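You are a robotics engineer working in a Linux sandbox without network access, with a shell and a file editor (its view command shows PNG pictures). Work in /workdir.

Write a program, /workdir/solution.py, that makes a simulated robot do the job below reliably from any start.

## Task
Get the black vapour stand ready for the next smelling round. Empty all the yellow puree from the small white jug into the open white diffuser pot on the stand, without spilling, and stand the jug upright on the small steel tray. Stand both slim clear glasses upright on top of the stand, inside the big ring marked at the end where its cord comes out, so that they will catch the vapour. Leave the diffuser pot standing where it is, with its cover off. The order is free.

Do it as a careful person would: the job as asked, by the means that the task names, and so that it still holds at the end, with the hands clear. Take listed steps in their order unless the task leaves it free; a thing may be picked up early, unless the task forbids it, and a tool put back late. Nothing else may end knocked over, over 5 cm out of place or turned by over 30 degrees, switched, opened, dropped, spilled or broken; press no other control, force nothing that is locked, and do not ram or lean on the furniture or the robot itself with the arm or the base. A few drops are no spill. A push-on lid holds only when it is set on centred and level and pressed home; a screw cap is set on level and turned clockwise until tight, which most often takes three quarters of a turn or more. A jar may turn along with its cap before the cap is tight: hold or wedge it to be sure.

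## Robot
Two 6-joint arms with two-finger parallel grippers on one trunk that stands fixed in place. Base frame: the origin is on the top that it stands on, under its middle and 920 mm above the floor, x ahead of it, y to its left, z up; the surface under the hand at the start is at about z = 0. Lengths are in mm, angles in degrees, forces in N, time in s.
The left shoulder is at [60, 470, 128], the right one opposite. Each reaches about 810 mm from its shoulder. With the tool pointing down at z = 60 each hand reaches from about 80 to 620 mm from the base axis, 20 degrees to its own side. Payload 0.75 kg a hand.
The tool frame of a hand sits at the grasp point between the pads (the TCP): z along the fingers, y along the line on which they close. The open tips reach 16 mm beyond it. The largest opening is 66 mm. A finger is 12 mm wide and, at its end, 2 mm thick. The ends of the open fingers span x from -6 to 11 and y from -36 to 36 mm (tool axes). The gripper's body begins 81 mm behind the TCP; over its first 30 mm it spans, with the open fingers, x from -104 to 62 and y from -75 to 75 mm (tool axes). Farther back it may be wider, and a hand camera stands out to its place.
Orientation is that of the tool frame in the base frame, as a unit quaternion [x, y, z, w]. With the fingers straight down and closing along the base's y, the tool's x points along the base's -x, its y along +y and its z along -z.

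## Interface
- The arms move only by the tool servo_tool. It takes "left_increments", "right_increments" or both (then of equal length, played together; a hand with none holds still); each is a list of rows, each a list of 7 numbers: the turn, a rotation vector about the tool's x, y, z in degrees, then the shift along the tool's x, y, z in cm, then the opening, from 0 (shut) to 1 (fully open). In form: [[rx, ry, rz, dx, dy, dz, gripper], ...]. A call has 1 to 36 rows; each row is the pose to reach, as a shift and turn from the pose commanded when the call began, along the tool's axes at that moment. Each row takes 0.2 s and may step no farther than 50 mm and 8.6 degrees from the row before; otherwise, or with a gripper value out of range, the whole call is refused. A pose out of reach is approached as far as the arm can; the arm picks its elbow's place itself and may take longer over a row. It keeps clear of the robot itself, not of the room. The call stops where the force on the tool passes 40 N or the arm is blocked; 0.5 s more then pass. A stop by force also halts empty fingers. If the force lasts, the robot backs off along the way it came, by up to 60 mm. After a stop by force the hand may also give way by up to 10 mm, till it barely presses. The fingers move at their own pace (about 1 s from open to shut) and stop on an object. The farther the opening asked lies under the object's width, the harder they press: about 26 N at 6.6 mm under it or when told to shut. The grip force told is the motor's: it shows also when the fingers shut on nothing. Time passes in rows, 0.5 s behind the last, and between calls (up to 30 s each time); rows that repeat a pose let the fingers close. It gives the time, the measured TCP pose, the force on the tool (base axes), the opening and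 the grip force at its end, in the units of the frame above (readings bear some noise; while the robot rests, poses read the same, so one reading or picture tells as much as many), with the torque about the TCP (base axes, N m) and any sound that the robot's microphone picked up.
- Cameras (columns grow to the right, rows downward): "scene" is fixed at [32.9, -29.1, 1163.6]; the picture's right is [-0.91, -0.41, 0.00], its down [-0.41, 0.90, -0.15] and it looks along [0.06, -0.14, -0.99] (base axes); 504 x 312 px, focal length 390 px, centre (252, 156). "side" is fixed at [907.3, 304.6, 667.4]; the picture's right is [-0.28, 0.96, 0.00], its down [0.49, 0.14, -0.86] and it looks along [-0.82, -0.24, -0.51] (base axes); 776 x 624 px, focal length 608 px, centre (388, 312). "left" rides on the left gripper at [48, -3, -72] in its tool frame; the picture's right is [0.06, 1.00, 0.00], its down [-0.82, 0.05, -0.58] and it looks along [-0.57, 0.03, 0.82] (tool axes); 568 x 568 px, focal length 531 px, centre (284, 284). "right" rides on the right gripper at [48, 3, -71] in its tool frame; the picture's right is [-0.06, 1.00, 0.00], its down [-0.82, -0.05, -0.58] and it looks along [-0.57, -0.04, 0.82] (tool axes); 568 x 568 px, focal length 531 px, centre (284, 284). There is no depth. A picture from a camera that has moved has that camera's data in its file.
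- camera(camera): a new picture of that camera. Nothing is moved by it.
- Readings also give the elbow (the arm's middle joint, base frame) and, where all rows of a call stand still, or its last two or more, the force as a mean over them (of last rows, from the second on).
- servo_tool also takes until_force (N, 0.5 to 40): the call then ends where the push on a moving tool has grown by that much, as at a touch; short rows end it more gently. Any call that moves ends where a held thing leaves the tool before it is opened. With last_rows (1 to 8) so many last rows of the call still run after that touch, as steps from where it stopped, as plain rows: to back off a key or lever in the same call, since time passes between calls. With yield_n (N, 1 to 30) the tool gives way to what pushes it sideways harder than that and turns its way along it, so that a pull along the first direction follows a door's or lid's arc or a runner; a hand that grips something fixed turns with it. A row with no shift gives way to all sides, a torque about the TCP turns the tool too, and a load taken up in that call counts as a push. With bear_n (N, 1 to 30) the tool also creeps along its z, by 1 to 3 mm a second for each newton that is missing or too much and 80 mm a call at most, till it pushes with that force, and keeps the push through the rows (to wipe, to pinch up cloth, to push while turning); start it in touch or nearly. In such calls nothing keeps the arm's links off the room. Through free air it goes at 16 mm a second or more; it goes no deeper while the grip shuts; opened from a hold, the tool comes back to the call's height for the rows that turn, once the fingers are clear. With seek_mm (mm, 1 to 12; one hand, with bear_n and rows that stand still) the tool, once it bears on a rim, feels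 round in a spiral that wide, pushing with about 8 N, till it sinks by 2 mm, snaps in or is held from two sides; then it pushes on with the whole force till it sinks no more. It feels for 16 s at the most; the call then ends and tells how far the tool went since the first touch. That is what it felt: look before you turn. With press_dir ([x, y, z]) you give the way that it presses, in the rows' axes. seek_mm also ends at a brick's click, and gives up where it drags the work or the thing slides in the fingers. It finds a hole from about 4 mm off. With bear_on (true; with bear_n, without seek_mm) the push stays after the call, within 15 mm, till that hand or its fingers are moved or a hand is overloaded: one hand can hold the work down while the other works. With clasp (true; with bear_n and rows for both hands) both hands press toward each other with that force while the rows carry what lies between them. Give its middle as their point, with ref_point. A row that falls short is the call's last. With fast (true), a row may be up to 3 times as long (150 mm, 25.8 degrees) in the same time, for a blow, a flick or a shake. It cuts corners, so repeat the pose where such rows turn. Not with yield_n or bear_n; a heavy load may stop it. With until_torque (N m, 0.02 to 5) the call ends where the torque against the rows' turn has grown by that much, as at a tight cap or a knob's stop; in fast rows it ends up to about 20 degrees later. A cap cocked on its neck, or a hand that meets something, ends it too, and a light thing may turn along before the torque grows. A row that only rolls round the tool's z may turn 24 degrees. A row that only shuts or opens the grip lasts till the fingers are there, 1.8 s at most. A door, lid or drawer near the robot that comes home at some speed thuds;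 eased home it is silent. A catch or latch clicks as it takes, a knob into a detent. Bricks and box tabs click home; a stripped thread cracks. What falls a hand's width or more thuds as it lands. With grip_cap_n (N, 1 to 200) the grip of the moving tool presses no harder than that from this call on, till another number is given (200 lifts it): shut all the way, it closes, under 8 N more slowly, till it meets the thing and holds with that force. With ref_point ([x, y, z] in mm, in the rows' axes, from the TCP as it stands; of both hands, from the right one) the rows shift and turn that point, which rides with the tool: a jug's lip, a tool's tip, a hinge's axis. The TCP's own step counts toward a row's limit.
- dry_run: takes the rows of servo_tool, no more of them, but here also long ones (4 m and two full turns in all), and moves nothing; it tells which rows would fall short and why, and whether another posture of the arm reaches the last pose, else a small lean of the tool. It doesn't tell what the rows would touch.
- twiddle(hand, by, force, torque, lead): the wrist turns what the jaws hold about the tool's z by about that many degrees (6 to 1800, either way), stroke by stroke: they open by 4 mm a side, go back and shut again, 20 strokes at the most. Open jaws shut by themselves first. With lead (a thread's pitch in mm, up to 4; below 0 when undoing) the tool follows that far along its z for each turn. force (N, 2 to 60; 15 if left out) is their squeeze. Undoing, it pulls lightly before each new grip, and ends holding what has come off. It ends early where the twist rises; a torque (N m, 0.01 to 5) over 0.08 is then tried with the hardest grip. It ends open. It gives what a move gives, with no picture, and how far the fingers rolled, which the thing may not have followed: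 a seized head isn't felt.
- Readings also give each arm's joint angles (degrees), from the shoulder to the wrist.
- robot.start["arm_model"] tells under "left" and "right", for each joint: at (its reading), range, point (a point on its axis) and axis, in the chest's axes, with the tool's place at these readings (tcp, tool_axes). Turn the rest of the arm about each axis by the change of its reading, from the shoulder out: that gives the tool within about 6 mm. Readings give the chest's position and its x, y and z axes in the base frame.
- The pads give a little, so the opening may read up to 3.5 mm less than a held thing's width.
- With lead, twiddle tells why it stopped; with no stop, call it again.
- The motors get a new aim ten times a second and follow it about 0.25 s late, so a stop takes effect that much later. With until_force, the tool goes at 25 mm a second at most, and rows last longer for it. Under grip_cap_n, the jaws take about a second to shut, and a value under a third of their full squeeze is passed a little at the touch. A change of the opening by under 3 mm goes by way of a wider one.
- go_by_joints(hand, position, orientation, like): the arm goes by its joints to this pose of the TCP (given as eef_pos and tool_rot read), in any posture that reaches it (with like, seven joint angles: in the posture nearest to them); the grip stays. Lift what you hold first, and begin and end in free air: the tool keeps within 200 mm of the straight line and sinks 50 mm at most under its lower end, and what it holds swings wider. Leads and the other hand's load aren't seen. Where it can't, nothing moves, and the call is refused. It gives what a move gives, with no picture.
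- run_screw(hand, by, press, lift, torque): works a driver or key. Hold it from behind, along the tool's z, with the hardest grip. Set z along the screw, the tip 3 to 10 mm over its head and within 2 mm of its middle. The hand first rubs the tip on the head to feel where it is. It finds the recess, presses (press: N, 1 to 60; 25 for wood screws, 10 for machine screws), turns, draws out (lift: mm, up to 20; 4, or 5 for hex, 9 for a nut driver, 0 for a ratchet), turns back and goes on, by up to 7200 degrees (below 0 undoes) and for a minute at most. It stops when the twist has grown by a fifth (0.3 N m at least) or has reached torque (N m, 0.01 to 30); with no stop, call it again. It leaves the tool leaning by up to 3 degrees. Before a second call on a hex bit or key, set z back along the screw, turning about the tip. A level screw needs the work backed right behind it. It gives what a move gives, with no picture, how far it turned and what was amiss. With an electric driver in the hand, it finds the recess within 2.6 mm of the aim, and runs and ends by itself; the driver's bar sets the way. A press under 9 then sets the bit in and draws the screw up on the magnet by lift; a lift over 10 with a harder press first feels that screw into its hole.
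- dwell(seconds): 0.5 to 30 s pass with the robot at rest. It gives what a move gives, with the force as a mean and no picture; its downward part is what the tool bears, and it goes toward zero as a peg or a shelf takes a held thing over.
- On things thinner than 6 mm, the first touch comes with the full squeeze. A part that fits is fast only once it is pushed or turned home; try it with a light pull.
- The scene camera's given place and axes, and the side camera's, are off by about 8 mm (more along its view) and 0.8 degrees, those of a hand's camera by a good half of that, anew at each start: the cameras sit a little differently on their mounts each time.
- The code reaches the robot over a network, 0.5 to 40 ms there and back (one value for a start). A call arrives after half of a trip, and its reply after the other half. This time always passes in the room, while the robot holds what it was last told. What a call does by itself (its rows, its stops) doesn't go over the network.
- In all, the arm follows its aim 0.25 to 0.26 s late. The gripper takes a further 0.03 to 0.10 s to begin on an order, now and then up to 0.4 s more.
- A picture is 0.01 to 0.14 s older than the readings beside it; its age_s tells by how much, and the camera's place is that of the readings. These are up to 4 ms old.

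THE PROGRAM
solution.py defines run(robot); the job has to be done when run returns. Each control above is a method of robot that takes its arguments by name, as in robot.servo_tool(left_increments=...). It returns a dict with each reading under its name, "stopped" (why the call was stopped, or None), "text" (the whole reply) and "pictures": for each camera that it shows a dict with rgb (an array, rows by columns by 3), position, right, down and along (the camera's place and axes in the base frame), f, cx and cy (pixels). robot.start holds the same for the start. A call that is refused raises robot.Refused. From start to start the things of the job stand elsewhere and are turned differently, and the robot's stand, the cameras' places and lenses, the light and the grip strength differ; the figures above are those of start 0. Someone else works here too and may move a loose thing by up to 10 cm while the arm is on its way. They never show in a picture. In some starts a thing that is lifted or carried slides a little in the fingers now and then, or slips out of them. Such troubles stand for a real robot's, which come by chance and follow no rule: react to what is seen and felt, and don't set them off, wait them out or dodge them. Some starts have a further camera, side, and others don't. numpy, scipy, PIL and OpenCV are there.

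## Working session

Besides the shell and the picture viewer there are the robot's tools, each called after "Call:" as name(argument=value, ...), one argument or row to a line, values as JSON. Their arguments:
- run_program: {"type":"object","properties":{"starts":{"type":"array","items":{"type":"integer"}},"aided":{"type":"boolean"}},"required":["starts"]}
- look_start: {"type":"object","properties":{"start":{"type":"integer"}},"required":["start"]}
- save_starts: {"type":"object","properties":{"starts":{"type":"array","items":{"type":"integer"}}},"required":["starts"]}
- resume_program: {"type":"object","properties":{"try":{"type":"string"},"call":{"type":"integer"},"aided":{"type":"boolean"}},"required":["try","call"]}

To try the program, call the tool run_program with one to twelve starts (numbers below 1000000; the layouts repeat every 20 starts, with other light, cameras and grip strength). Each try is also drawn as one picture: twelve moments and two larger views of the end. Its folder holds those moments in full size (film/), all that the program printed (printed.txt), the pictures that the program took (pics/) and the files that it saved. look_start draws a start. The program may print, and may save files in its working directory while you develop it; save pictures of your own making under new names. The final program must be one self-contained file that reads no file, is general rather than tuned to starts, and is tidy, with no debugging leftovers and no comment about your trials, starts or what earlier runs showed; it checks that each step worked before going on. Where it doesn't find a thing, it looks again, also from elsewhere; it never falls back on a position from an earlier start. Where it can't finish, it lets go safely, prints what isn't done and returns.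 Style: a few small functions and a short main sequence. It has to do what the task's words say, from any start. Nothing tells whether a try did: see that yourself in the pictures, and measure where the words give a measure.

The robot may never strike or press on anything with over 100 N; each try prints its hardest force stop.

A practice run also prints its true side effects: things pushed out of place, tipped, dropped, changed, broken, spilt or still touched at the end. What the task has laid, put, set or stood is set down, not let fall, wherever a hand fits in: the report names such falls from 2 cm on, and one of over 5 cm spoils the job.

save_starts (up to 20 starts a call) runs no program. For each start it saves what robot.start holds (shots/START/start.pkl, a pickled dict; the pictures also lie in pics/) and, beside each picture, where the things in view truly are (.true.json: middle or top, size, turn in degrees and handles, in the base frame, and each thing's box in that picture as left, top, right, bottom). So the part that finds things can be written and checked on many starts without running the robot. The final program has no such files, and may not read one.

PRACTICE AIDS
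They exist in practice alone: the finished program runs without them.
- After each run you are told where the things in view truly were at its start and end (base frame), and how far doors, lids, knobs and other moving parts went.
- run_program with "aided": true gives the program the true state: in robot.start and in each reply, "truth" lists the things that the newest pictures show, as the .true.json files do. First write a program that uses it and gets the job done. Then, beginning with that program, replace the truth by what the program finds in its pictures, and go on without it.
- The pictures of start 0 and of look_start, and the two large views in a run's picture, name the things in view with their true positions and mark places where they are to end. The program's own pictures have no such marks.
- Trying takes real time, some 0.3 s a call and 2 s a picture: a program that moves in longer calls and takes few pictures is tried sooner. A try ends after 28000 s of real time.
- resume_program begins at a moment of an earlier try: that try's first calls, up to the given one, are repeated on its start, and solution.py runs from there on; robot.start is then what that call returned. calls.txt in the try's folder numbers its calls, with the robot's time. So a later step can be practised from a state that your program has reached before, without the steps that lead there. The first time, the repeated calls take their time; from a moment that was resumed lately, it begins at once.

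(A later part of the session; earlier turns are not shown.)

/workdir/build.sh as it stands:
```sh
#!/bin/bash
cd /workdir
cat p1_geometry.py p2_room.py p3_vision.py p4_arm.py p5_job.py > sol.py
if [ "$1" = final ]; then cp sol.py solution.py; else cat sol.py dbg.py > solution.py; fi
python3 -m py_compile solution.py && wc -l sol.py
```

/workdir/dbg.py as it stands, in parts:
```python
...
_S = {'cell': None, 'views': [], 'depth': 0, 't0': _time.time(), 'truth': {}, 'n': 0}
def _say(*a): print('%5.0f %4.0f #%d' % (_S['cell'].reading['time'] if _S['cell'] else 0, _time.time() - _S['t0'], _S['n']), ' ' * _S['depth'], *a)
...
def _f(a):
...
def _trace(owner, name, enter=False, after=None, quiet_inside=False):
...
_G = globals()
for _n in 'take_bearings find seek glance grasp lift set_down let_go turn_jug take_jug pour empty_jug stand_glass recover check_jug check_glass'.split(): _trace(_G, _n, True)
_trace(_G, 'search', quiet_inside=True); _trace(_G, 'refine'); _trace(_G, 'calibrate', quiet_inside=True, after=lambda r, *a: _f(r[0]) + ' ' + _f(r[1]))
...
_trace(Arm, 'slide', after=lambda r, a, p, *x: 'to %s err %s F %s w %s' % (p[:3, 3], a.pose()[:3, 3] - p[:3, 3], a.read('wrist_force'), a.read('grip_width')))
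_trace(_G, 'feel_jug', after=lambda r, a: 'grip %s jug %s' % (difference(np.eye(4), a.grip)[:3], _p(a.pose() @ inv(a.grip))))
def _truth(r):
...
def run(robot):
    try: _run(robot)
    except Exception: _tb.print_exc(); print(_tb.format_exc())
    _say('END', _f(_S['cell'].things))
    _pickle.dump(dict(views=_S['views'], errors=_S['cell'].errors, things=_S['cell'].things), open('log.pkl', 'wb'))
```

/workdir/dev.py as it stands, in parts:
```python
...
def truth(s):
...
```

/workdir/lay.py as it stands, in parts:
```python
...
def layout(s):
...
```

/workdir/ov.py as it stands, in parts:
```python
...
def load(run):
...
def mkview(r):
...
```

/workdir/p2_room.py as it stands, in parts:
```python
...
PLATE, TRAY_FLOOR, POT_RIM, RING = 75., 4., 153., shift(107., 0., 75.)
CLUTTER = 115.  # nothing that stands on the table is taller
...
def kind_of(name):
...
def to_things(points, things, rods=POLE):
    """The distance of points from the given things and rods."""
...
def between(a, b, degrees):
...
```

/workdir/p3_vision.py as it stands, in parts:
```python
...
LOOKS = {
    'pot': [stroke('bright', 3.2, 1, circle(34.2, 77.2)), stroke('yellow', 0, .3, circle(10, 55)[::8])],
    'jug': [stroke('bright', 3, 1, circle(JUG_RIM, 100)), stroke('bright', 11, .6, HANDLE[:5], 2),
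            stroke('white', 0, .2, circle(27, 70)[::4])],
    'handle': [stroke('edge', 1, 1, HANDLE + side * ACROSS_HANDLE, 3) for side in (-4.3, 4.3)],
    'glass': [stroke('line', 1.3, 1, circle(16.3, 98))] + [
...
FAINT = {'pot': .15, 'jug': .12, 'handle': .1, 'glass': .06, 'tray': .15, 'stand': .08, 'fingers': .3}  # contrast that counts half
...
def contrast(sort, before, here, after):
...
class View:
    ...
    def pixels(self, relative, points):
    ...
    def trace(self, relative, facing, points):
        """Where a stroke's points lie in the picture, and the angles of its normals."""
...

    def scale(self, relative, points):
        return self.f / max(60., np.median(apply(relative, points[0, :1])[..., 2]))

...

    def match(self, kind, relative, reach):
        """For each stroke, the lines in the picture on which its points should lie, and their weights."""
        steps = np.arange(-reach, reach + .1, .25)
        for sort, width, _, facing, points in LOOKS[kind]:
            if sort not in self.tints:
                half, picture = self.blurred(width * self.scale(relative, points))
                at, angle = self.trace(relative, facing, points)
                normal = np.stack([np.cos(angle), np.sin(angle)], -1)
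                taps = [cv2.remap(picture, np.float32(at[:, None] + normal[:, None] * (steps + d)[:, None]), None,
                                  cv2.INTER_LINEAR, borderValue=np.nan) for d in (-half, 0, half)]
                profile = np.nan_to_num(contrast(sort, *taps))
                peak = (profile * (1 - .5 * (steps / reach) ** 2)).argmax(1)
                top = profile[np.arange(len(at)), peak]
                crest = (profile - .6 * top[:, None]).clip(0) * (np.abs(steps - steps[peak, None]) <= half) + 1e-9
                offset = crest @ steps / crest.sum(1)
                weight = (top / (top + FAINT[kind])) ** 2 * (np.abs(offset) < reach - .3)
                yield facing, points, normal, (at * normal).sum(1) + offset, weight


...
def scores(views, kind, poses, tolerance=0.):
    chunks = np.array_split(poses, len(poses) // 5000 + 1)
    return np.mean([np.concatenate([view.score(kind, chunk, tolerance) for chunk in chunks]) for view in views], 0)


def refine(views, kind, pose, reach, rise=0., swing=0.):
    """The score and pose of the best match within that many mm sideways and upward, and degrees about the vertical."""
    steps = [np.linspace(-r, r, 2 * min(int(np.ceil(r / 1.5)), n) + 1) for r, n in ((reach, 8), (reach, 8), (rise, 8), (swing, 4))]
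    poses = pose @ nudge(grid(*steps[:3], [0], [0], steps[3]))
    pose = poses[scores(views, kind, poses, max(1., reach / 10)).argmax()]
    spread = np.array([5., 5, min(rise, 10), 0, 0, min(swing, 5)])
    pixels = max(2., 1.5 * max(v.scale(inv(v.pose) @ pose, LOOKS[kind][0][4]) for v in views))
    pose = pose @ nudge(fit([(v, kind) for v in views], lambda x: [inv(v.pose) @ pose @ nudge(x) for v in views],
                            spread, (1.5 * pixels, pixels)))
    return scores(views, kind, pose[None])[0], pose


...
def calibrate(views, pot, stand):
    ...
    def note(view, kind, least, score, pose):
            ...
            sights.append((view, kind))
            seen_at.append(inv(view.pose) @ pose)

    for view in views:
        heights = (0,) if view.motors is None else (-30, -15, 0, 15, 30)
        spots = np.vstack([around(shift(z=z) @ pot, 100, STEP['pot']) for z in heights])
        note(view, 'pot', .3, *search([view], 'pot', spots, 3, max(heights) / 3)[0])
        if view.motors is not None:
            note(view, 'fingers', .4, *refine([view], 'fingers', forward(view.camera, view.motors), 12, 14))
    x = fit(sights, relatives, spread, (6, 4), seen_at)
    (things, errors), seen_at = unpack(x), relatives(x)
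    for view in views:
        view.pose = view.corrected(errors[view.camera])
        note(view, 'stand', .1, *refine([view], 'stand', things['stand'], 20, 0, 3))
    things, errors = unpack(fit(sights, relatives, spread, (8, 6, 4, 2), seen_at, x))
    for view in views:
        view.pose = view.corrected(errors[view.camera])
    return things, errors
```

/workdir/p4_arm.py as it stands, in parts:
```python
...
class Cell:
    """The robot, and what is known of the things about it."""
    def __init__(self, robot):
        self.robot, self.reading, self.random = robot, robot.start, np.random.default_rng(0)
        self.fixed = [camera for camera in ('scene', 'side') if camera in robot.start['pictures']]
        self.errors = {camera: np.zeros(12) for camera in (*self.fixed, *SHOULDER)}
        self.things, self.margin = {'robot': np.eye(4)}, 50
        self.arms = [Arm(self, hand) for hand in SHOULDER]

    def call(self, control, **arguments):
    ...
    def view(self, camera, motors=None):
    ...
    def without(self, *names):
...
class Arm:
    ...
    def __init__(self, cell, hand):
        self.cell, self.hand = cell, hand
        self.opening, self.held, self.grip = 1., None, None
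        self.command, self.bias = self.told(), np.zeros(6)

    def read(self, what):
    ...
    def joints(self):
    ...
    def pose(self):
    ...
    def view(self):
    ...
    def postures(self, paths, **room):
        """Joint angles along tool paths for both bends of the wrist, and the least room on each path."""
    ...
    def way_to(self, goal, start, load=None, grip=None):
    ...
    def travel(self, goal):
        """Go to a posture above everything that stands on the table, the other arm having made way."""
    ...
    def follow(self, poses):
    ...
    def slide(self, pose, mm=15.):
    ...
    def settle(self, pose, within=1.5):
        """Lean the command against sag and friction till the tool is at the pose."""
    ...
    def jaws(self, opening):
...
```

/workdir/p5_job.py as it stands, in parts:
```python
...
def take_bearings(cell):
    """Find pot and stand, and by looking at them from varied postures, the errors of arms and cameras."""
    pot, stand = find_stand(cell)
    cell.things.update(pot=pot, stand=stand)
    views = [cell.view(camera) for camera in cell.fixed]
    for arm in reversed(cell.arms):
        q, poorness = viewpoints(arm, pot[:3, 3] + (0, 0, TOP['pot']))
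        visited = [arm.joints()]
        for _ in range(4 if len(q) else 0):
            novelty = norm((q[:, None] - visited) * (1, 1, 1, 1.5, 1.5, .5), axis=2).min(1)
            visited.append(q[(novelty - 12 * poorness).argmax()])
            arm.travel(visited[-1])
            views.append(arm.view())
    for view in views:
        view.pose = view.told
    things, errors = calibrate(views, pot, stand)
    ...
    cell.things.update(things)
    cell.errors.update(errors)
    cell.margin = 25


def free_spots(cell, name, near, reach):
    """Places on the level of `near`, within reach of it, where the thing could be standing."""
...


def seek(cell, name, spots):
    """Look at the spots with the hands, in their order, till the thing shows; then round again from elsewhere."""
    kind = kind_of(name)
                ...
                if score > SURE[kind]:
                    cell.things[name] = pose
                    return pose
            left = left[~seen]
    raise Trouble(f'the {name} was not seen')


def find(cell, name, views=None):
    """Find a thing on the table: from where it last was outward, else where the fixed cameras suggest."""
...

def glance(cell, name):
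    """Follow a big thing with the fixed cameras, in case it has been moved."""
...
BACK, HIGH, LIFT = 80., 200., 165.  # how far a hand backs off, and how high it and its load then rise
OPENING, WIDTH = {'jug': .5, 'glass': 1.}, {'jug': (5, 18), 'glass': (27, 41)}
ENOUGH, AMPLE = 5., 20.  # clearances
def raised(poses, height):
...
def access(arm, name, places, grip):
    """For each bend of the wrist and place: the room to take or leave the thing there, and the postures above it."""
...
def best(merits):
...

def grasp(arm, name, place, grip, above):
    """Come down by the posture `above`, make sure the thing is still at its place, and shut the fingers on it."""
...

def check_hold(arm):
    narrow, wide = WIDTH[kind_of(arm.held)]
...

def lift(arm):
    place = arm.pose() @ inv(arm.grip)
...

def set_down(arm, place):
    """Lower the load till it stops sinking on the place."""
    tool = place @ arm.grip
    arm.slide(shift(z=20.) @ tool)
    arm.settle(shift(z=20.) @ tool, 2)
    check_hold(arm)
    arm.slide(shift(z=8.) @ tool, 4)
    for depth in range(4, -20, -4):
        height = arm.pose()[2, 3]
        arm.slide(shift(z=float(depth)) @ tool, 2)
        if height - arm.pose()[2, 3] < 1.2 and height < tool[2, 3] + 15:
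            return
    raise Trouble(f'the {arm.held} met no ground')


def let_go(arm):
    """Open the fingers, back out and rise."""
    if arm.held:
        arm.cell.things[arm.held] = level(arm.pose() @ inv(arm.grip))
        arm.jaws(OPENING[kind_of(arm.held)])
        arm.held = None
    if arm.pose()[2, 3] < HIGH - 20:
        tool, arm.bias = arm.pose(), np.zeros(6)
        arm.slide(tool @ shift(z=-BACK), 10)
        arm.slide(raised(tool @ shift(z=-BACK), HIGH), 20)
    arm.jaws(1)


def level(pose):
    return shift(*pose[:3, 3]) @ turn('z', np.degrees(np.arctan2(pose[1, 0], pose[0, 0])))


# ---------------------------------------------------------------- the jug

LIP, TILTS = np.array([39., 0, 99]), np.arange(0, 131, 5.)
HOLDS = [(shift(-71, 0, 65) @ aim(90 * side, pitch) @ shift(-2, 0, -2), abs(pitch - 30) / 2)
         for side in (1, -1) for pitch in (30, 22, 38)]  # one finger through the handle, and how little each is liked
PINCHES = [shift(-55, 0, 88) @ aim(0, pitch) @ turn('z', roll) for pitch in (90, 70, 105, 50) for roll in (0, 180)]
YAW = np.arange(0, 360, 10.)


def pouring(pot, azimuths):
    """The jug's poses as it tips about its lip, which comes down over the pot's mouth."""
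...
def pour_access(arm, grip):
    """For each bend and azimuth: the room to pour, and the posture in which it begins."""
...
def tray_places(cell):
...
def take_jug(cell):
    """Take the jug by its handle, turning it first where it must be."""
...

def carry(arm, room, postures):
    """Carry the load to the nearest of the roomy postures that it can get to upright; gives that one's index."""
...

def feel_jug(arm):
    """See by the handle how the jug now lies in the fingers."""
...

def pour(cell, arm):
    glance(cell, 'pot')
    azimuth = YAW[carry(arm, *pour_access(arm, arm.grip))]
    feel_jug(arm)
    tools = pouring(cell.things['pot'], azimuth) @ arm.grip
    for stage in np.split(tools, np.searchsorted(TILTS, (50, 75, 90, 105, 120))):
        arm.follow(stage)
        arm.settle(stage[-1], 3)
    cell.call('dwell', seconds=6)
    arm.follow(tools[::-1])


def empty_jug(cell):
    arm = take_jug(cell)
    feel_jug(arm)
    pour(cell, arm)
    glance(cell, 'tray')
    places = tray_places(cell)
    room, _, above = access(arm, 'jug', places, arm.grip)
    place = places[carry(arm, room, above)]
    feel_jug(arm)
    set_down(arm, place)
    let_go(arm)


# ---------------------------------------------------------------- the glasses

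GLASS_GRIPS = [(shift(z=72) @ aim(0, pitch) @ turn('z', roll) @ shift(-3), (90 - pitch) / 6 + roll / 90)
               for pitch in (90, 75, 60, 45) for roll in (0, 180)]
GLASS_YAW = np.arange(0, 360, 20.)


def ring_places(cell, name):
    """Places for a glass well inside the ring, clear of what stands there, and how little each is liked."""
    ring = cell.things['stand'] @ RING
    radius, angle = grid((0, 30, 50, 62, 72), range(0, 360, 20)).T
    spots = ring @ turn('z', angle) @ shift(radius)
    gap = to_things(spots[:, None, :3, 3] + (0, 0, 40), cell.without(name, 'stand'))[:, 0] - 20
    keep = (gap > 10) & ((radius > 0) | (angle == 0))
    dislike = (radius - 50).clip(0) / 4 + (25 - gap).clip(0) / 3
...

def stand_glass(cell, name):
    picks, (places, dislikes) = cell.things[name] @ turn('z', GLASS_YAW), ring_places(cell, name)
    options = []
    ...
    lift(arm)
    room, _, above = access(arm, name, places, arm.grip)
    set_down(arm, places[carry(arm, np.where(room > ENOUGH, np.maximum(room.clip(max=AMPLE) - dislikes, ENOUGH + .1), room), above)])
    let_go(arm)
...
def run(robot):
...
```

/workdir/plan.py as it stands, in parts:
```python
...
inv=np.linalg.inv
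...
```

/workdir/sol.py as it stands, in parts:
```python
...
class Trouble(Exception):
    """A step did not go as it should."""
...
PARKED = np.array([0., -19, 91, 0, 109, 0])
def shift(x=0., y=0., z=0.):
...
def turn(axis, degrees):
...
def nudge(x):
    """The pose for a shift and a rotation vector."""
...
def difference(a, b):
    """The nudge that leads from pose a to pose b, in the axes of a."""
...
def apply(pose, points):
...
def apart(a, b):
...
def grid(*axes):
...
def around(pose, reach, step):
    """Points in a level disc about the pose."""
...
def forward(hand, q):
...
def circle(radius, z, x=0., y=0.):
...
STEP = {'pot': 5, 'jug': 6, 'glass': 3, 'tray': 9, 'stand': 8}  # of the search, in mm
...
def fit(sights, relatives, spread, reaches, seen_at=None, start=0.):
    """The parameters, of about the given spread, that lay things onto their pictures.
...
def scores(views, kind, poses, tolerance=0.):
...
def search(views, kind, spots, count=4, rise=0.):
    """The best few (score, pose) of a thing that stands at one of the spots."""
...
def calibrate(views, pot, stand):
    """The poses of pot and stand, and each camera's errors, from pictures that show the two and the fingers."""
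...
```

View /workdir/v/ov.png

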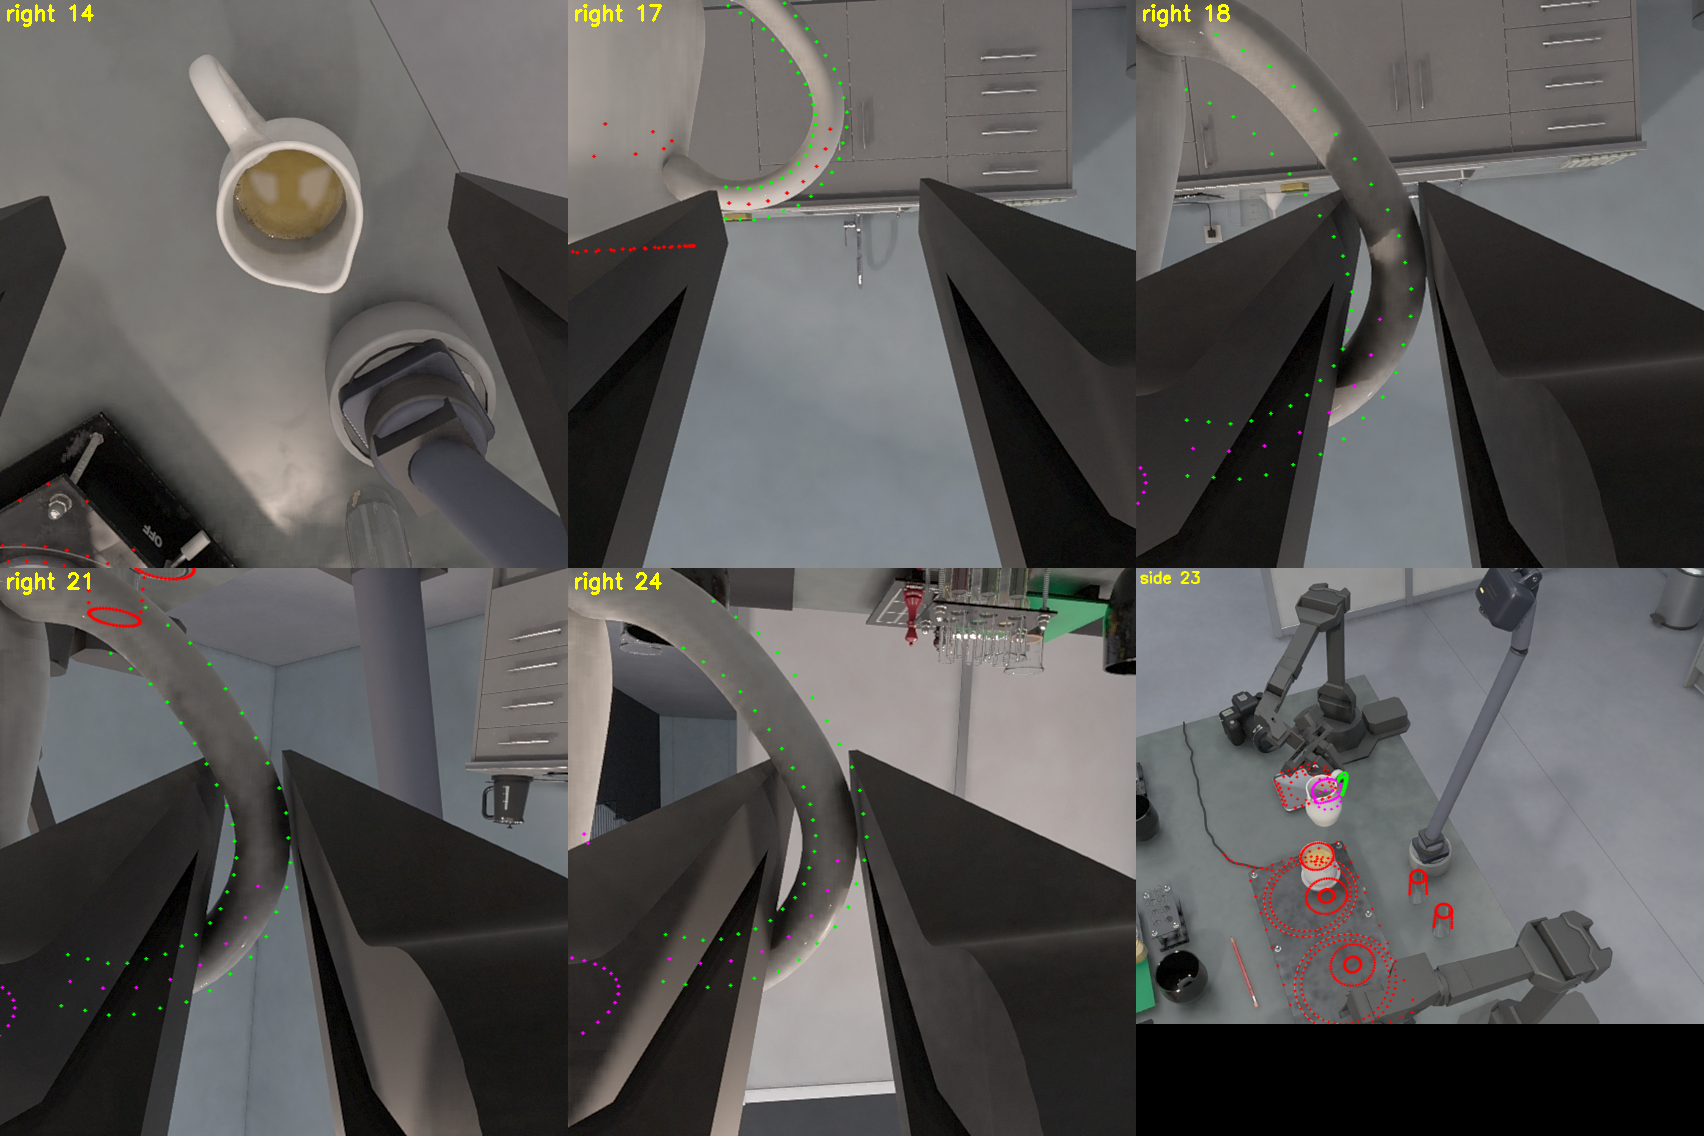

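```bash
cd /workdir && cat > prof.py <<'EOF'
from ov import *
import cProfile, pstats, time
L = load(8)
views = [mkview(r) for r in L['views'][1:11]]
for v in views: v.pose = v.told
t=time.time()
cProfile.run("th, er = calibrate(views, shift(249,-23.4,75), shift(284.7,119.8,0)@turn('z',-90))", '/tmp/p')
print(time.time()-t); np.set_printoptions(precision=1, suppress=True); print(th['pot'][:3,3], er)
pstats.Stats('/tmp/p').sort_stats('tottime').print_stats(14)
EOF
OMP_NUM_THREADS=1 python3 prof.py | cut -c1-150; python3 prof.py | head -1; nproc; uptime
```

```text
52.57182812690735
[257.3 -17.5  75. ] {'left': array([ 0.4,  1.2, -2. , -1.2,  2.2,  1.6,  2.7, -2.2,  1.6, -0.1, -0.1,
        0.2]), 'right': array([-1.2, -0.7,  0.4,  2.5,  1. , -0.4,  3.8, -4.5,  9.6, -0.3,  0.7,
       -0.1]), 'scene': array([ 0. ,  0. ,  0. ,  0. ,  0. ,  0. , -1.2, -1.1,  3.9,  0.4, -0.2,
       -0.1]), 'side': array([ 0. ,  0. ,  0. ,  0. ,  0. ,  0. ,  1.1, -1.1,  8.6,  0.3,  0.5,
        0.4])}
Mon Dec 21 17:31:13 2026    /tmp/p

         752948 function calls (752900 primitive calls) in 52.558 seconds

   Ordered by: internal time
   List reduced from 182 to 14 due to restriction <14>

   ncalls  tottime  percall  cumtime  percall filename:lineno(function)
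      512   20.670    0.040   45.652    0.089 <string>:318(evidence)
     2960    6.645    0.002    6.645    0.002 {warpAffine}
     1816    6.119    0.003    6.119    0.003 {dilate}
     3064    2.437    0.001    3.825    0.001 <string>:270(contrast)
    13504    1.563    0.000    3.155    0.000 <string>:296(pixels)
    15312    1.561    0.000    1.647    0.000 <string>:64(apply)
      114    0.473    0.004   48.648    0.427 <string>:336(score)
     1486    0.345    0.000    0.974    0.001 <string>:347(match)
    13088    0.281    0.000    0.281    0.000 {method 'reduce' of 'numpy.ufunc' objects}
       50    0.236    0.005    3.657    0.073 <string>:366(fit)
     6752    0.223    0.000    3.378    0.001 <string>:300(trace)


50.21074342727661
2
 17:32:06 up 47 min,  0 users,  load average: 1.11, 0.55, 0.47
```

```bash
cd /workdir && python3 - <<'EOF'
s = open('p3_vision.py').read()
a = s.index("    def scale(self, relative, points):"); b = s.index("    def match(self")
new = '''    def scale(self, kind, relative):
        """Pixels to the mm on the thing."""
        return self.f / max(60., np.median(apply(relative, LOOKS[kind][0][4][0].mean(0, keepdims=True))[..., 2]))

    def blurred(self, width):
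        """The spacing of samples across a line that many pixels wide, and the picture blurred to suit."""
        half = 1.5 ** max(1, round(np.log(.75 * width + .7) / np.log(1.5)))
        if half not in self.maps:
            self.maps[half] = cv2.GaussianBlur(self.light, (0, 0), .35 * half)
        return half, self.maps[half]

    def evidence(self, sort, width, faint, slack):
        """For each direction of the normal, a map of how well that sort of curve shows within `slack` pixels."""
        half, here = self.blurred(width)
        key = sort, half, faint
        if key not in self.maps:
            if sort in self.tints:
                maps = [self.tints[sort]]
            else:
                taps = [cv2.warpAffine(here, np.float32([[1, 0, half * np.cos(a)], [0, 1, half * np.sin(a)]]), here.shape[::-1],
                                       borderMode=cv2.BORDER_REPLICATE) for a in np.arange(16) * np.pi / 8]
                raw = [contrast(sort, taps[k], here, taps[k - 8]) for k in range(16 if sort == 'step' else 8)]
                excess = (raw[k] - np.maximum(raw[k - 4], raw[(k + 4) % len(raw)]) for k in range(len(raw)))
                maps = (m / (np.abs(m) + faint) for m in excess)
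            self.maps[key] = [cv2.convertScaleAbs(m, alpha=127, beta=127) for m in maps]
        if (key, slack) not in self.maps:
            disc = cv2.getStructuringElement(cv2.MORPH_ELLIPSE, (1 if sort in self.tints else 2 * slack + 1,) * 2)
            self.maps[key, slack] = maps = np.stack([cv2.dilate(m, disc) for m in self.maps[key]])
            maps[:, [0, -1]] = maps[:, :, [0, -1]] = 127
        return self.maps[key, slack]

    def score(self, kind, poses, tolerance):
        """How well the thing shows in each pose: about 0 for chance, 1 at best."""
        relative, total = inv(self.pose) @ poses, 0
        scale = self.scale(kind, relative[::50])
        for sort, width, weight, facing, points in LOOKS[kind]:
            maps = self.evidence(sort, width * scale, FAINT[kind], round(tolerance * scale))
            at, normal = self.trace(relative, facing, points[:, ::3] if tolerance > 3 and points.shape[1] > 40 else points)
            u, v = ((at[..., k] + .5).clip(0, maps.shape[2 - k] - 1).astype(int) for k in (0, 1))
            total = total + weight * maps[np.rint(normal * 8 / np.pi).astype(int) % len(maps), v, u].mean(-1)
        return total / 127 / sum(look[2] for look in LOOKS[kind]) - 1

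'''
s = s[:a] + new + s[b:]
s = s.replace("self.blurred(width * self.scale(relative, points))", "self.blurred(width * self.scale(kind, relative))")
s = s.replace("v.scale(inv(v.pose) @ pose, LOOKS[kind][0][4])", "v.scale(kind, inv(v.pose) @ pose)")
s = s.replace("len(poses) // 5000 + 1", "len(poses) // 2000 + 1")
s = s.replace("""        note(view, 'stand', .1, *refine([view], 'stand', things['stand'], 20, 0, 3))
""", """        note(view, 'stand', .1, *refine([view], 'stand', things['stand'], 20, 0, 3))
        view.maps.clear()
""")
s = s.replace("""            note(view, 'fingers', .4, *refine([view], 'fingers', forward(view.camera, view.motors), 12, 14))
""", """            note(view, 'fingers', .4, *refine([view], 'fingers', forward(view.camera, view.motors), 12, 14))
        view.maps.clear()
""")
open('p3_vision.py','w').write(s)
EOF
./build.sh; OMP_NUM_THREADS=1 python3 prof.py | cut -c1-150 | head -24
```

```text
1010 sol.py
14.600592374801636
[257.4 -17.5  75. ] {'left': array([ 0.4,  1.2, -2. , -1.2,  2.2,  1.6,  2.8, -2.2,  1.6, -0.1, -0.2,
        0.3]), 'right': array([-1.2, -0.7,  0.4,  2.5,  1. , -0.4,  3.8, -4.5,  9.6, -0.3,  0.7,
       -0.1]), 'scene': array([ 0. ,  0. ,  0. ,  0. ,  0. ,  0. , -1.2, -1.1,  3.9,  0.4, -0.2,
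       -0.1]), 'side': array([ 0. ,  0. ,  0. ,  0. ,  0. ,  0. ,  1.2, -1.1,  8.6,  0.3,  0.5,
        0.4])}
Mon Dec 21 17:32:41 2026    /tmp/p

         743514 function calls (743466 primitive calls) in 14.585 seconds

   Ordered by: internal time
   List reduced from 181 to 14 due to restriction <14>

   ncalls  tottime  percall  cumtime  percall filename:lineno(function)
      896    2.024    0.002    2.024    0.002 {warpAffine}
    13760    1.677    0.000    3.341    0.000 <string>:296(pixels)
    15202    1.625    0.000    1.709    0.000 <string>:64(apply)
     1368    1.498    0.001    1.498    0.001 {dilate}
     1760    1.138    0.001    1.671    0.001 <string>:270(contrast)
      568    0.570    0.001    0.572    0.001 <string>:330(<genexpr>)
      568    0.496    0.001    1.068    0.002 <string>:331(<genexpr>)
      146    0.484    0.003    9.896    0.068 <string>:339(score)
     1486    0.427    0.000    1.400    0.001 <string>:350(match)
```

```bash
cd /workdir && cat fake.py && python3 - <<'EOF'
from dev import *
from lay import layout
t=truth(1)
for k in ('second vapour ring','first vapour ring','aroma glass','milk jug','mist diffuser','catch tray'): print(t.get(k))
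import numpy as np
for s in range(20):
    L=layout(s); r=np.linalg.inv(L['stand'])@L['pot']; print(s, np.round(np.hypot(r[0,3]-107,r[1,3])), end='; ')
EOF
```

```text
"""Kinematic stand-in for planning tests."""
import sys,time,sol
from sol import *
from dev import start
from lay import layout
np.set_printoptions(precision=0,suppress=True,linewidth=200)
class Fake:
    class Refused(Exception): pass
    def __init__(s,n):
        s.start=dict(start(n)); s.r=dict(s.start); s.calls=0; s.q={h:np.delete(s.r[h+'_joint angles'],2) for h in SHOULDER}; s.path=0
    def put(s,h,q):
        s.path+=np.abs(q-s.q[h]).max(); s.q[h]=q; T=forward(h,q); s.r=dict(s.r); s.calls+=1
        s.r.update({h+'_joint angles':np.insert(q,2,0),h+'_eef_pos':T[:3,3],h+'_tool_rot':Rotation.from_matrix(T[:3,:3]).as_quat(),'stopped':None}); return s.r
    def go_by_joints(s,hand,position,orientation,like): return s.put(hand,np.delete(like,2))
    def dwell(s,seconds): return s.r
    def servo_tool(s,**k):
        h=[h for h in SHOULDER if h+'_increments' in k][0]; rows=np.array(k[h+'_increments']); T=forward(h,s.q[h])@nudge(np.c_[rows[:,3:6]*10,rows[:,:3]])
        q=inverse(h,T,np.sign(s.q[h][4]))
        if not ((q>LOWEST)&(q<HIGHEST)).all(): print('   LIMIT',q[[0,-1]])
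        return s.put(h,q[-1])
def setup(n,jitter=0):
    r=Fake(n); c=Cell(r); o=layout(n); c.margin=25; rng=np.random.default_rng(n)
    c.things.update({'stand':o['stand'],'pot':o['pot'],'tray':o['tray'],'jug':o['jug'],'first glass':o['glass1'],'second glass':o['glass2']})
    if jitter:
        name=['jug','first glass','second glass','tray','jug'][(n//20)%5]
        for _ in range(100):
            a=rng.uniform(0,7); P=shift(np.cos(a)*jitter,np.sin(a)*jitter)@c.things[name]
            pts=apply(P,np.array({'jug':[(0,0,5),(-40,0,50)],'tray':[(0,0,5)],'glass':[(0,0,5)]}[kind_of(name)],float))
            if to_things(pts,c.without(name)).min()>{'jug':50,'tray':95,'glass':35}[kind_of(name)] and apply(inv(o['stand']),pts)[0,1]>-330: c.things[name]=P; break
    return r,c
log=[]
sol.check_hold=lambda a:None; sol.feel_jug=lambda a:None; sol.glance=lambda *a:False; sol.find=lambda *a:None; sol.refine=lambda v,k,p,*a:(1,p); Arm.view=lambda s:None
def _down(arm,place): arm.slide(place@arm.grip); log.append('put r%.0f q%s'%(apart(place,arm.cell.things['stand']@RING),arm.joints()[3:]))
sol.set_down=_down
_g=sol.grasp
def _grasp(arm,name,place,grip,above): _g(arm,name,place,grip,above); log.append('| %s %s p%.0f c%.0f q%s'%(arm.hand[0],name[:3],np.degrees(np.arcsin(-grip[2,2])),arm.room(arm.joints()[None],66*OPENING[kind_of(name)],without=[name])[0],arm.joints()[3:]))
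sol.grasp=_grasp
if __name__=='__main__':
  for n in eval(sys.argv[1]):
    r,c=setup(n%40,0) if len(sys.argv)<3 else setup(n,float(sys.argv[2])); log.clear(); t0=time.time()
    try:
        empty_jug(c)
        for g in('first glass','second glass'): stand_glass(c,g)
        for a in c.arms: a.travel(PARKED)
    except Trouble as e: log.append('TROUBLE %s'%e)
    print(n,*log,'calls',r.calls,'%.0fs'%(time.time()-t0))
[{'name': 'second vapour ring', 'top': [296.0, 23.0, 75.0], 'size': [200.0, 200.0], 'yaw': -90.0}]
None
[{'name': 'aroma glass', 'centre': [73.0, 90.0, 49.0], 'size': [39.0, 39.0, 98.0], 'yaw': -7.0, 'tilt': 0, 'foot_top_z': [0.0, 98.0]}, {'name': 'aroma glass', 'centre': [59.0, 186.0, 49.0], 'size': [39.0, 39.0, 98.0], 'yaw': -73.0, 'tilt': 0, 'foot_top_z': [0.0, 98.0]}]
[{'name': 'milk jug', 'centre': [-6.0, -165.0, 50.0], 'size': [115.0, 75.0, 100.0], 'yaw': -90.0, 'tilt': 0, 'foot_top_z': [0.0, 100.0], 'handles': [[-6.0, -218.0, 64.0]]}]
[{'name': 'mist diffuser', 'centre': [259.0, -14.0, 114.0], 'size': [84.0, 84.0, 78.0], 'yaw': -148.0, 'tilt': 0, 'foot_top_z': [75.0, 153.0]}]
[{'name': 'catch tray', 'top': [209.0, -333.0, 4.0], 'size': [134.0, 124.0], 'yaw': 2.0}]
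0 45.0; 1 52.0; 2 46.0; 3 72.0; 4 85.0; 5 80.0; 6 14.0; 7 69.0; 8 57.0; 9 36.0; 10 7.0; 11 76.0; 12 55.0; 13 62.0; 14 34.0; 15 53.0; 16 67.0; 17 33.0; 18 33.0; 19 79.0; 
```

```bash
cd /workdir && python3 - <<'EOF'
s = open('p5_job.py').read()
def sub(a, b, new):
    global s
    i = s.index(a); j = s.index(b, i) if b else len(s)
    s = s[:i] + new + s[j:]

sub("def free_spots(", "def seek(", '''def on_plate(cell, points):
    return (np.abs(apply(inv(cell.things['stand']), points)[:, :2]) < (215, 110)).all(1)


def on_tray(cell, points):
    return (np.abs(apply(inv(cell.things.get('tray', shift(9e3))), points)[:, :2]) < (62, 57)).all(1)


def free_spots(cell, name, near, reach):
    """Places on table, tray or stand, within reach of `near`, where the thing could be standing."""
    spots = around(near, reach, STEP[kind_of(name)])
    spots[:, 2] = np.where(on_plate(cell, spots) & (kind_of(name) == 'glass'), PLATE, TRAY_FLOOR * on_tray(cell, spots))
    return spots[to_things(spots + (0, 0, 20), cell.without(name, 'tray')) > 15]


''')
sub("def find(", "def glance(", '''def find(cell, name):
    """Find a thing: from where it last was outward, else where the fixed cameras suggest."""
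    kind, last = kind_of(name), cell.things.pop(name, None)
    spots = free_spots(cell, name, cell.things['stand'] @ shift(100, -150), 600)
    spots = spots[apply(inv(cell.things['stand']), spots)[:, 1] > -400]
    if last is None:
        hints = search(cell.overview, kind, spots[spots[:, 2] < PLATE], 8)
        order = np.min([norm(spots - pose[:3, 3], axis=1) + 12 * k for k, (_, pose) in enumerate(hints)], 0)
    else:
        order = norm(spots - last[:3, 3], axis=1)
    return seek(cell, name, spots[order.argsort()])


''')
s = s.replace('''                    cell.things[name] = pose
                    return pose
''', '''                    cell.things[name] = pose
                    return view
''')
s = s.replace('''    """Look at the spots with the hands, in their order, till the thing shows; then round again from elsewhere."""''',
 '''    """Look at the spots in their order, then round again from elsewhere; gives the picture that shows the thing."""''')
s = s.replace('''    cell.margin = 25
''', '''    cell.margin, cell.overview = 25, views[:len(cell.fixed)]
''')
sub("def grasp(", "def check_hold(", '''def sight(arm, name, place, grip):
    """Where the thing before the hand now stands; trouble if it has left its place."""
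    kind, view = kind_of(name), arm.view()
    look = 'handle' if kind == 'jug' and grip[2, 2] > -.7 else kind
    score, seen = refine([view], look, place, 12)
    if score < .2 or apart(seen, place) > 10:
        raise Trouble(f'the {name} is no longer where it was')
    return seen if kind == 'glass' else place


def grasp(arm, name, place, grip, above):
    """Come down by the posture `above`, make sure the thing is still at its place, and shut the fingers on it."""
    arm.travel(above)
    arm.spread = OPENING[kind_of(name)]
    arm.jaws(arm.spread)
    for back, mm in ((BACK, 20), (35., 12)):
        arm.slide(place @ grip @ shift(z=-back), mm)
        arm.settle(place @ grip @ shift(z=-back), 2.5)
        place = sight(arm, name, place, grip)
    arm.slide(place @ grip, 7)
    arm.settle(place @ grip)
    arm.grip = inv(place) @ arm.pose()
    arm.grip = arm.grip @ shift(y=difference(arm.grip, grip)[1])
    arm.jaws(0)
    arm.held = name
    check_hold(arm)


''')
sub("def set_down(", "def level(", '''def set_down(arm, place):
    """Lower the load till the place bears it: the arm then lags behind its command and feels a push."""
    tool = place @ arm.grip
    arm.slide(shift(z=42.) @ tool)
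    arm.settle(shift(z=42.) @ tool, 2)
    check_hold(arm)
    felt = []
    for height in (24., *np.arange(16., -21, -4)):
        arm.slide(shift(z=height) @ tool, 4)
        felt.append((arm.pose()[2, 3] - height, arm.read('wrist_force')[2]))
        if (np.subtract(felt[-1], np.median(felt[:-1] or felt, 0)) > (1.5, 4)).all():
            return check_hold(arm)
    raise Trouble(f'the {arm.held} met no ground')


def let_go(arm):
    """Open the fingers, back out and rise."""
    if arm.held:
        arm.cell.things[arm.held] = level(arm.pose() @ inv(arm.grip))
    arm.jaws(arm.spread)
    arm.held, tool = None, arm.pose()
    if tool[2, 3] < HIGH - 20:
        arm.bias = np.zeros(6)
        arm.slide(tool @ shift(z=-BACK), 10)
        arm.slide(raised(tool @ shift(z=-BACK), HIGH), 20)
    arm.spread = 1.
    arm.jaws(1.)


def carry(arm, room, postures, dislikes=0.):
    """Carry the load to the best of the roomy postures that it can get to upright; gives that one's index."""
    merit = np.where(room > ENOUGH, room.clip(max=AMPLE) - dislikes - np.abs(postures - arm.joints()).max(-1) / 15, -999)
    for _ in range(4):
        k = best(merit)
        if merit[k] > -999:
            try:
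                arm.way_to(postures[k], arm.joints(), arm.held, arm.grip)
            except Trouble:
                merit[np.abs(postures - postures[k]).max(-1) < 30] = -999
            else:
                arm.travel(postures[k])
                check_hold(arm)
                return k[1]
    raise Trouble(f'the {arm.held} cannot be brought to its place')


def put(arm, places, dislikes=0.):
    """Stand the load on one of the places."""
    room, _, above = access(arm, arm.held, places, arm.grip)
    place = places[carry(arm, room, above, dislikes)]
    feel(arm)
    set_down(arm, place)
    let_go(arm)


def feel(arm):
    """See how the load now lies in the fingers."""
    view, pivot, look = arm.view(), shift(*arm.grip[:3, 3]), 'handle' if arm.held == 'jug' else 'glass'


def recover(cell):
    """Stand what is still held on a free place near where it was, and get the hands clear."""
    for arm in cell.arms:
        if arm.held and holds(arm):
            lift(arm)
            spots = shift(*around(cell.things[arm.held], 120, 30).T * [[1], [1], [0]])
            spots = spots[to_things(spots[:, None, :3, 3], cell.without(arm.held))[:, 0] > 50]
            places = (spots[:, None] @ turn('z', YAW[::2])).reshape(-1, 4, 4)
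            put(arm, places, apart(places, cell.things[arm.held]) / 10)
        elif arm.opening < 1 or arm.pose()[2, 3] < CLUTTER + 20:
            arm.held = None
            let_go(arm)


''')
sub("def check_hold(", "def lift(", '''def holds(arm):
    narrow, wide = WIDTH[kind_of(arm.held)]
    return narrow < arm.read('grip_width') < wide


def check_hold(arm):
    if not holds(arm):
        raise Trouble(f'the {arm.held} is not in the fingers')


''')
i = s.index("def carry(arm, room, postures):"); j = s.index("def feel_jug(")
s = s[:i] + s[j:]
sub("def pour(cell", "# ---------------------------------------------------------------- the glasses", '''def pour(cell, arm):
    """Tip the jug over the pot stage by stage, let it drain, and right it again whatever happens."""
    glance(cell, 'pot')
    azimuth = YAW[carry(arm, *pour_access(arm, arm.grip))]
    feel(arm)
    tools, done = pouring(cell.things['pot'], azimuth) @ arm.grip, 0
    try:
        for end in np.searchsorted(TILTS, (50, 75, 90, 105, 120, 180)):
            arm.follow(tools[done:end])
            done = end
            check_hold(arm)
            arm.settle(tools[end - 1], 3 if TILTS[end - 1] < 100 else 8)
        cell.call('dwell', seconds=6)
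    finally:
        arm.follow(tools[done::-1])


def is_full(view, jug):
    """Whether puree shows on the jug's floor, in a picture from above."""
    mouth = np.zeros(view.light.shape, np.uint8)
    cv2.fillPoly(mouth, [np.int32(view.pixels(inv(view.pose) @ jug, circle(25, 100)))], 1)
    return view.tints['yellow'][mouth > 0].mean() > .08


def serve_jug(cell):
    """Look at the jug and do what it still needs; gives whether it was done already."""
    full = is_full(find(cell, 'jug'), cell.things['jug'])
    if not full and apart(cell.things['jug'], cell.things['tray']) < 28:
        return True
    arm = take_jug(cell)
    feel(arm)
    if full:
        pour(cell, arm)
    glance(cell, 'tray')
    put(arm, tray_places(cell))
    return False


''')
sub("def stand_glass(", "    picks, (places", '''def serve_glass(cell, name):
    """Look at the glass and stand it in the ring; gives whether it stood there already."""
    find(cell, name)
    if apart(cell.things[name], cell.things['stand'] @ RING) < 78 and cell.things[name][2, 3] > PLATE / 2:
        return True
''')
sub("    room, _, above = access(arm, name, places, arm.grip)\n    set_down", None, '''    put(arm, places, dislikes)
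    return False


# ---------------------------------------------------------------- the job

GLASSES = 'first glass', 'second glass'


def survey(cell):
    if not cell.overview:
        take_bearings(cell)
    for name in ('tray', 'jug', *GLASSES):
        if name not in cell.things:
            find(cell, name)
    return True


def park(cell):
    for arm in cell.arms:
        arm.travel(PARKED)
    return True


def achieve(cell, aim, step, *arguments):
    """Repeat a step till it reports that its aim is met, getting out of any trouble in between."""
    for _ in range(6):
        try:
            recover(cell)
            if step(cell, *arguments):
                return True
        except Trouble as trouble:
            print(f'{aim}: {trouble}')
    print(f'NOT DONE: {aim}')
    return False


def run(robot):
    cell = Cell(robot)
    if achieve(cell, 'find the things', survey):
        achieve(cell, 'empty the jug and stand it on the tray', serve_jug)
        for name in GLASSES:
            achieve(cell, f'stand the {name} in the ring', serve_glass, name)
    achieve(cell, 'get the hands clear', park)
''')
open('p5_job.py','w').write(s)
s = open('p4_arm.py').read()
s = s.replace("self.things, self.margin = {'robot': np.eye(4)}, 50", "self.things, self.margin, self.overview = {'robot': np.eye(4)}, 50, None")
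s = s.replace("self.opening, self.held, self.grip = 1., None, None", "self.opening, self.spread, self.held, self.grip = 1., 1., None, None")
open('p4_arm.py','w').write(s)
s = open('dbg.py').read()
s = s.replace("empty_jug stand_glass recover check_jug check_glass", "serve_jug serve_glass put sight")
s = s.replace("_trace(_G, 'feel_jug'", "_trace(_G, 'is_full', after=lambda r, *a: str(r))\n_trace(_G, 'feel'")
s = s.replace("""    except Exception: _tb.print_exc(); print(_tb.format_exc())""", """    except Exception: print(_tb.format_exc()[-900:])""")
s = s.replace("    _say('END', _f(_S['cell'].things))\n", "    _say('END', _f(_S['cell'].things)); print('.\\n' * 40)\n")
open('dbg.py','w').write(s)
EOF
./build.sh; grep -n "def feel_jug" -A14 p5_job.py
```

```text
1099 sol.py
367:def feel_jug(arm):
368-    """See by the handle how the jug now lies in the fingers."""
369-    view, pivot = arm.view(), shift(*arm.grip[:3, 3])
370-    jug = arm.pose() @ inv(arm.grip) @ pivot
371-    poses = jug @ nudge(grid(np.arange(-3, 3.1), np.arange(-8, 8.1, 2), np.arange(-10, 10.1), [0], np.arange(-12, 12.1, 1.5), [0]))
372-    jug = poses[scores([view], 'handle', poses @ inv(pivot), .7).argmax()]
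373-    spread = np.array([2, 3, 3, 2, 4, 1.])
374-    jug = jug @ nudge(fit([(view, 'handle')], lambda x: [inv(view.pose) @ jug @ nudge(x) @ inv(pivot)], spread, (9, 6, 4))) @ inv(pivot)
375-    if scores([view], 'handle', jug[None])[0] > .15:
376-        arm.grip = inv(jug) @ arm.pose()
377-
378-
379-def pour(cell, arm):
380-    """Tip the jug over the pot stage by stage, let it drain, and right it again whatever happens."""
381-    glance(cell, 'pot')
```

```bash
cd /workdir && python3 - <<'EOF'
s = open('p5_job.py').read()
def sub(a, b, new):
    global s
    i = s.index(a); j = s.index(b, i) if b else len(s)
    s = s[:i] + new + s[j:]
sub("def feel_jug(", "def pour(cell", "")
sub("def feel(arm", "def recover(", '''PLAY = {'jug': ('handle', (3, 6, 10, 0, 12, 0), (2, 3, 3, 2, 4, 1)), 'glass': ('glass', (6, 1.5, 15, 0, 15, 0), (3, 1, 4, 1, 4, 0))}


def feel(arm):
    """See how the load now lies in the fingers."""
    (look, reach, spread), view, pivot = PLAY[kind_of(arm.held)], arm.view(), shift(*arm.grip[:3, 3])
    poses = arm.pose() @ inv(arm.grip) @ pivot @ nudge(grid(*(np.arange(-r, r + .1, 1.5) for r in reach)))
    pose = poses[scores([view], look, poses @ inv(pivot), .8).argmax()]
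    pose = pose @ nudge(fit([(view, look)], lambda x: [inv(view.pose) @ pose @ nudge(x) @ inv(pivot)], np.array(spread, float), (9, 6, 4)))
    score = scores([view], look, (pose @ inv(pivot))[None])[0]
    if score > .15:
        arm.grip = pivot @ inv(pose) @ arm.pose()
    return score


''')
open('p5_job.py','w').write(s)
s = open('dbg.py').read()
s = s.replace("""after=lambda r, a: 'grip %s jug %s' % (difference""", """after=lambda r, a: 'score %.2f grip %s thing %s' % (r, difference""")
open('dbg.py','w').write(s)
EOF
./build.sh
```

```text
1097 sol.py
```

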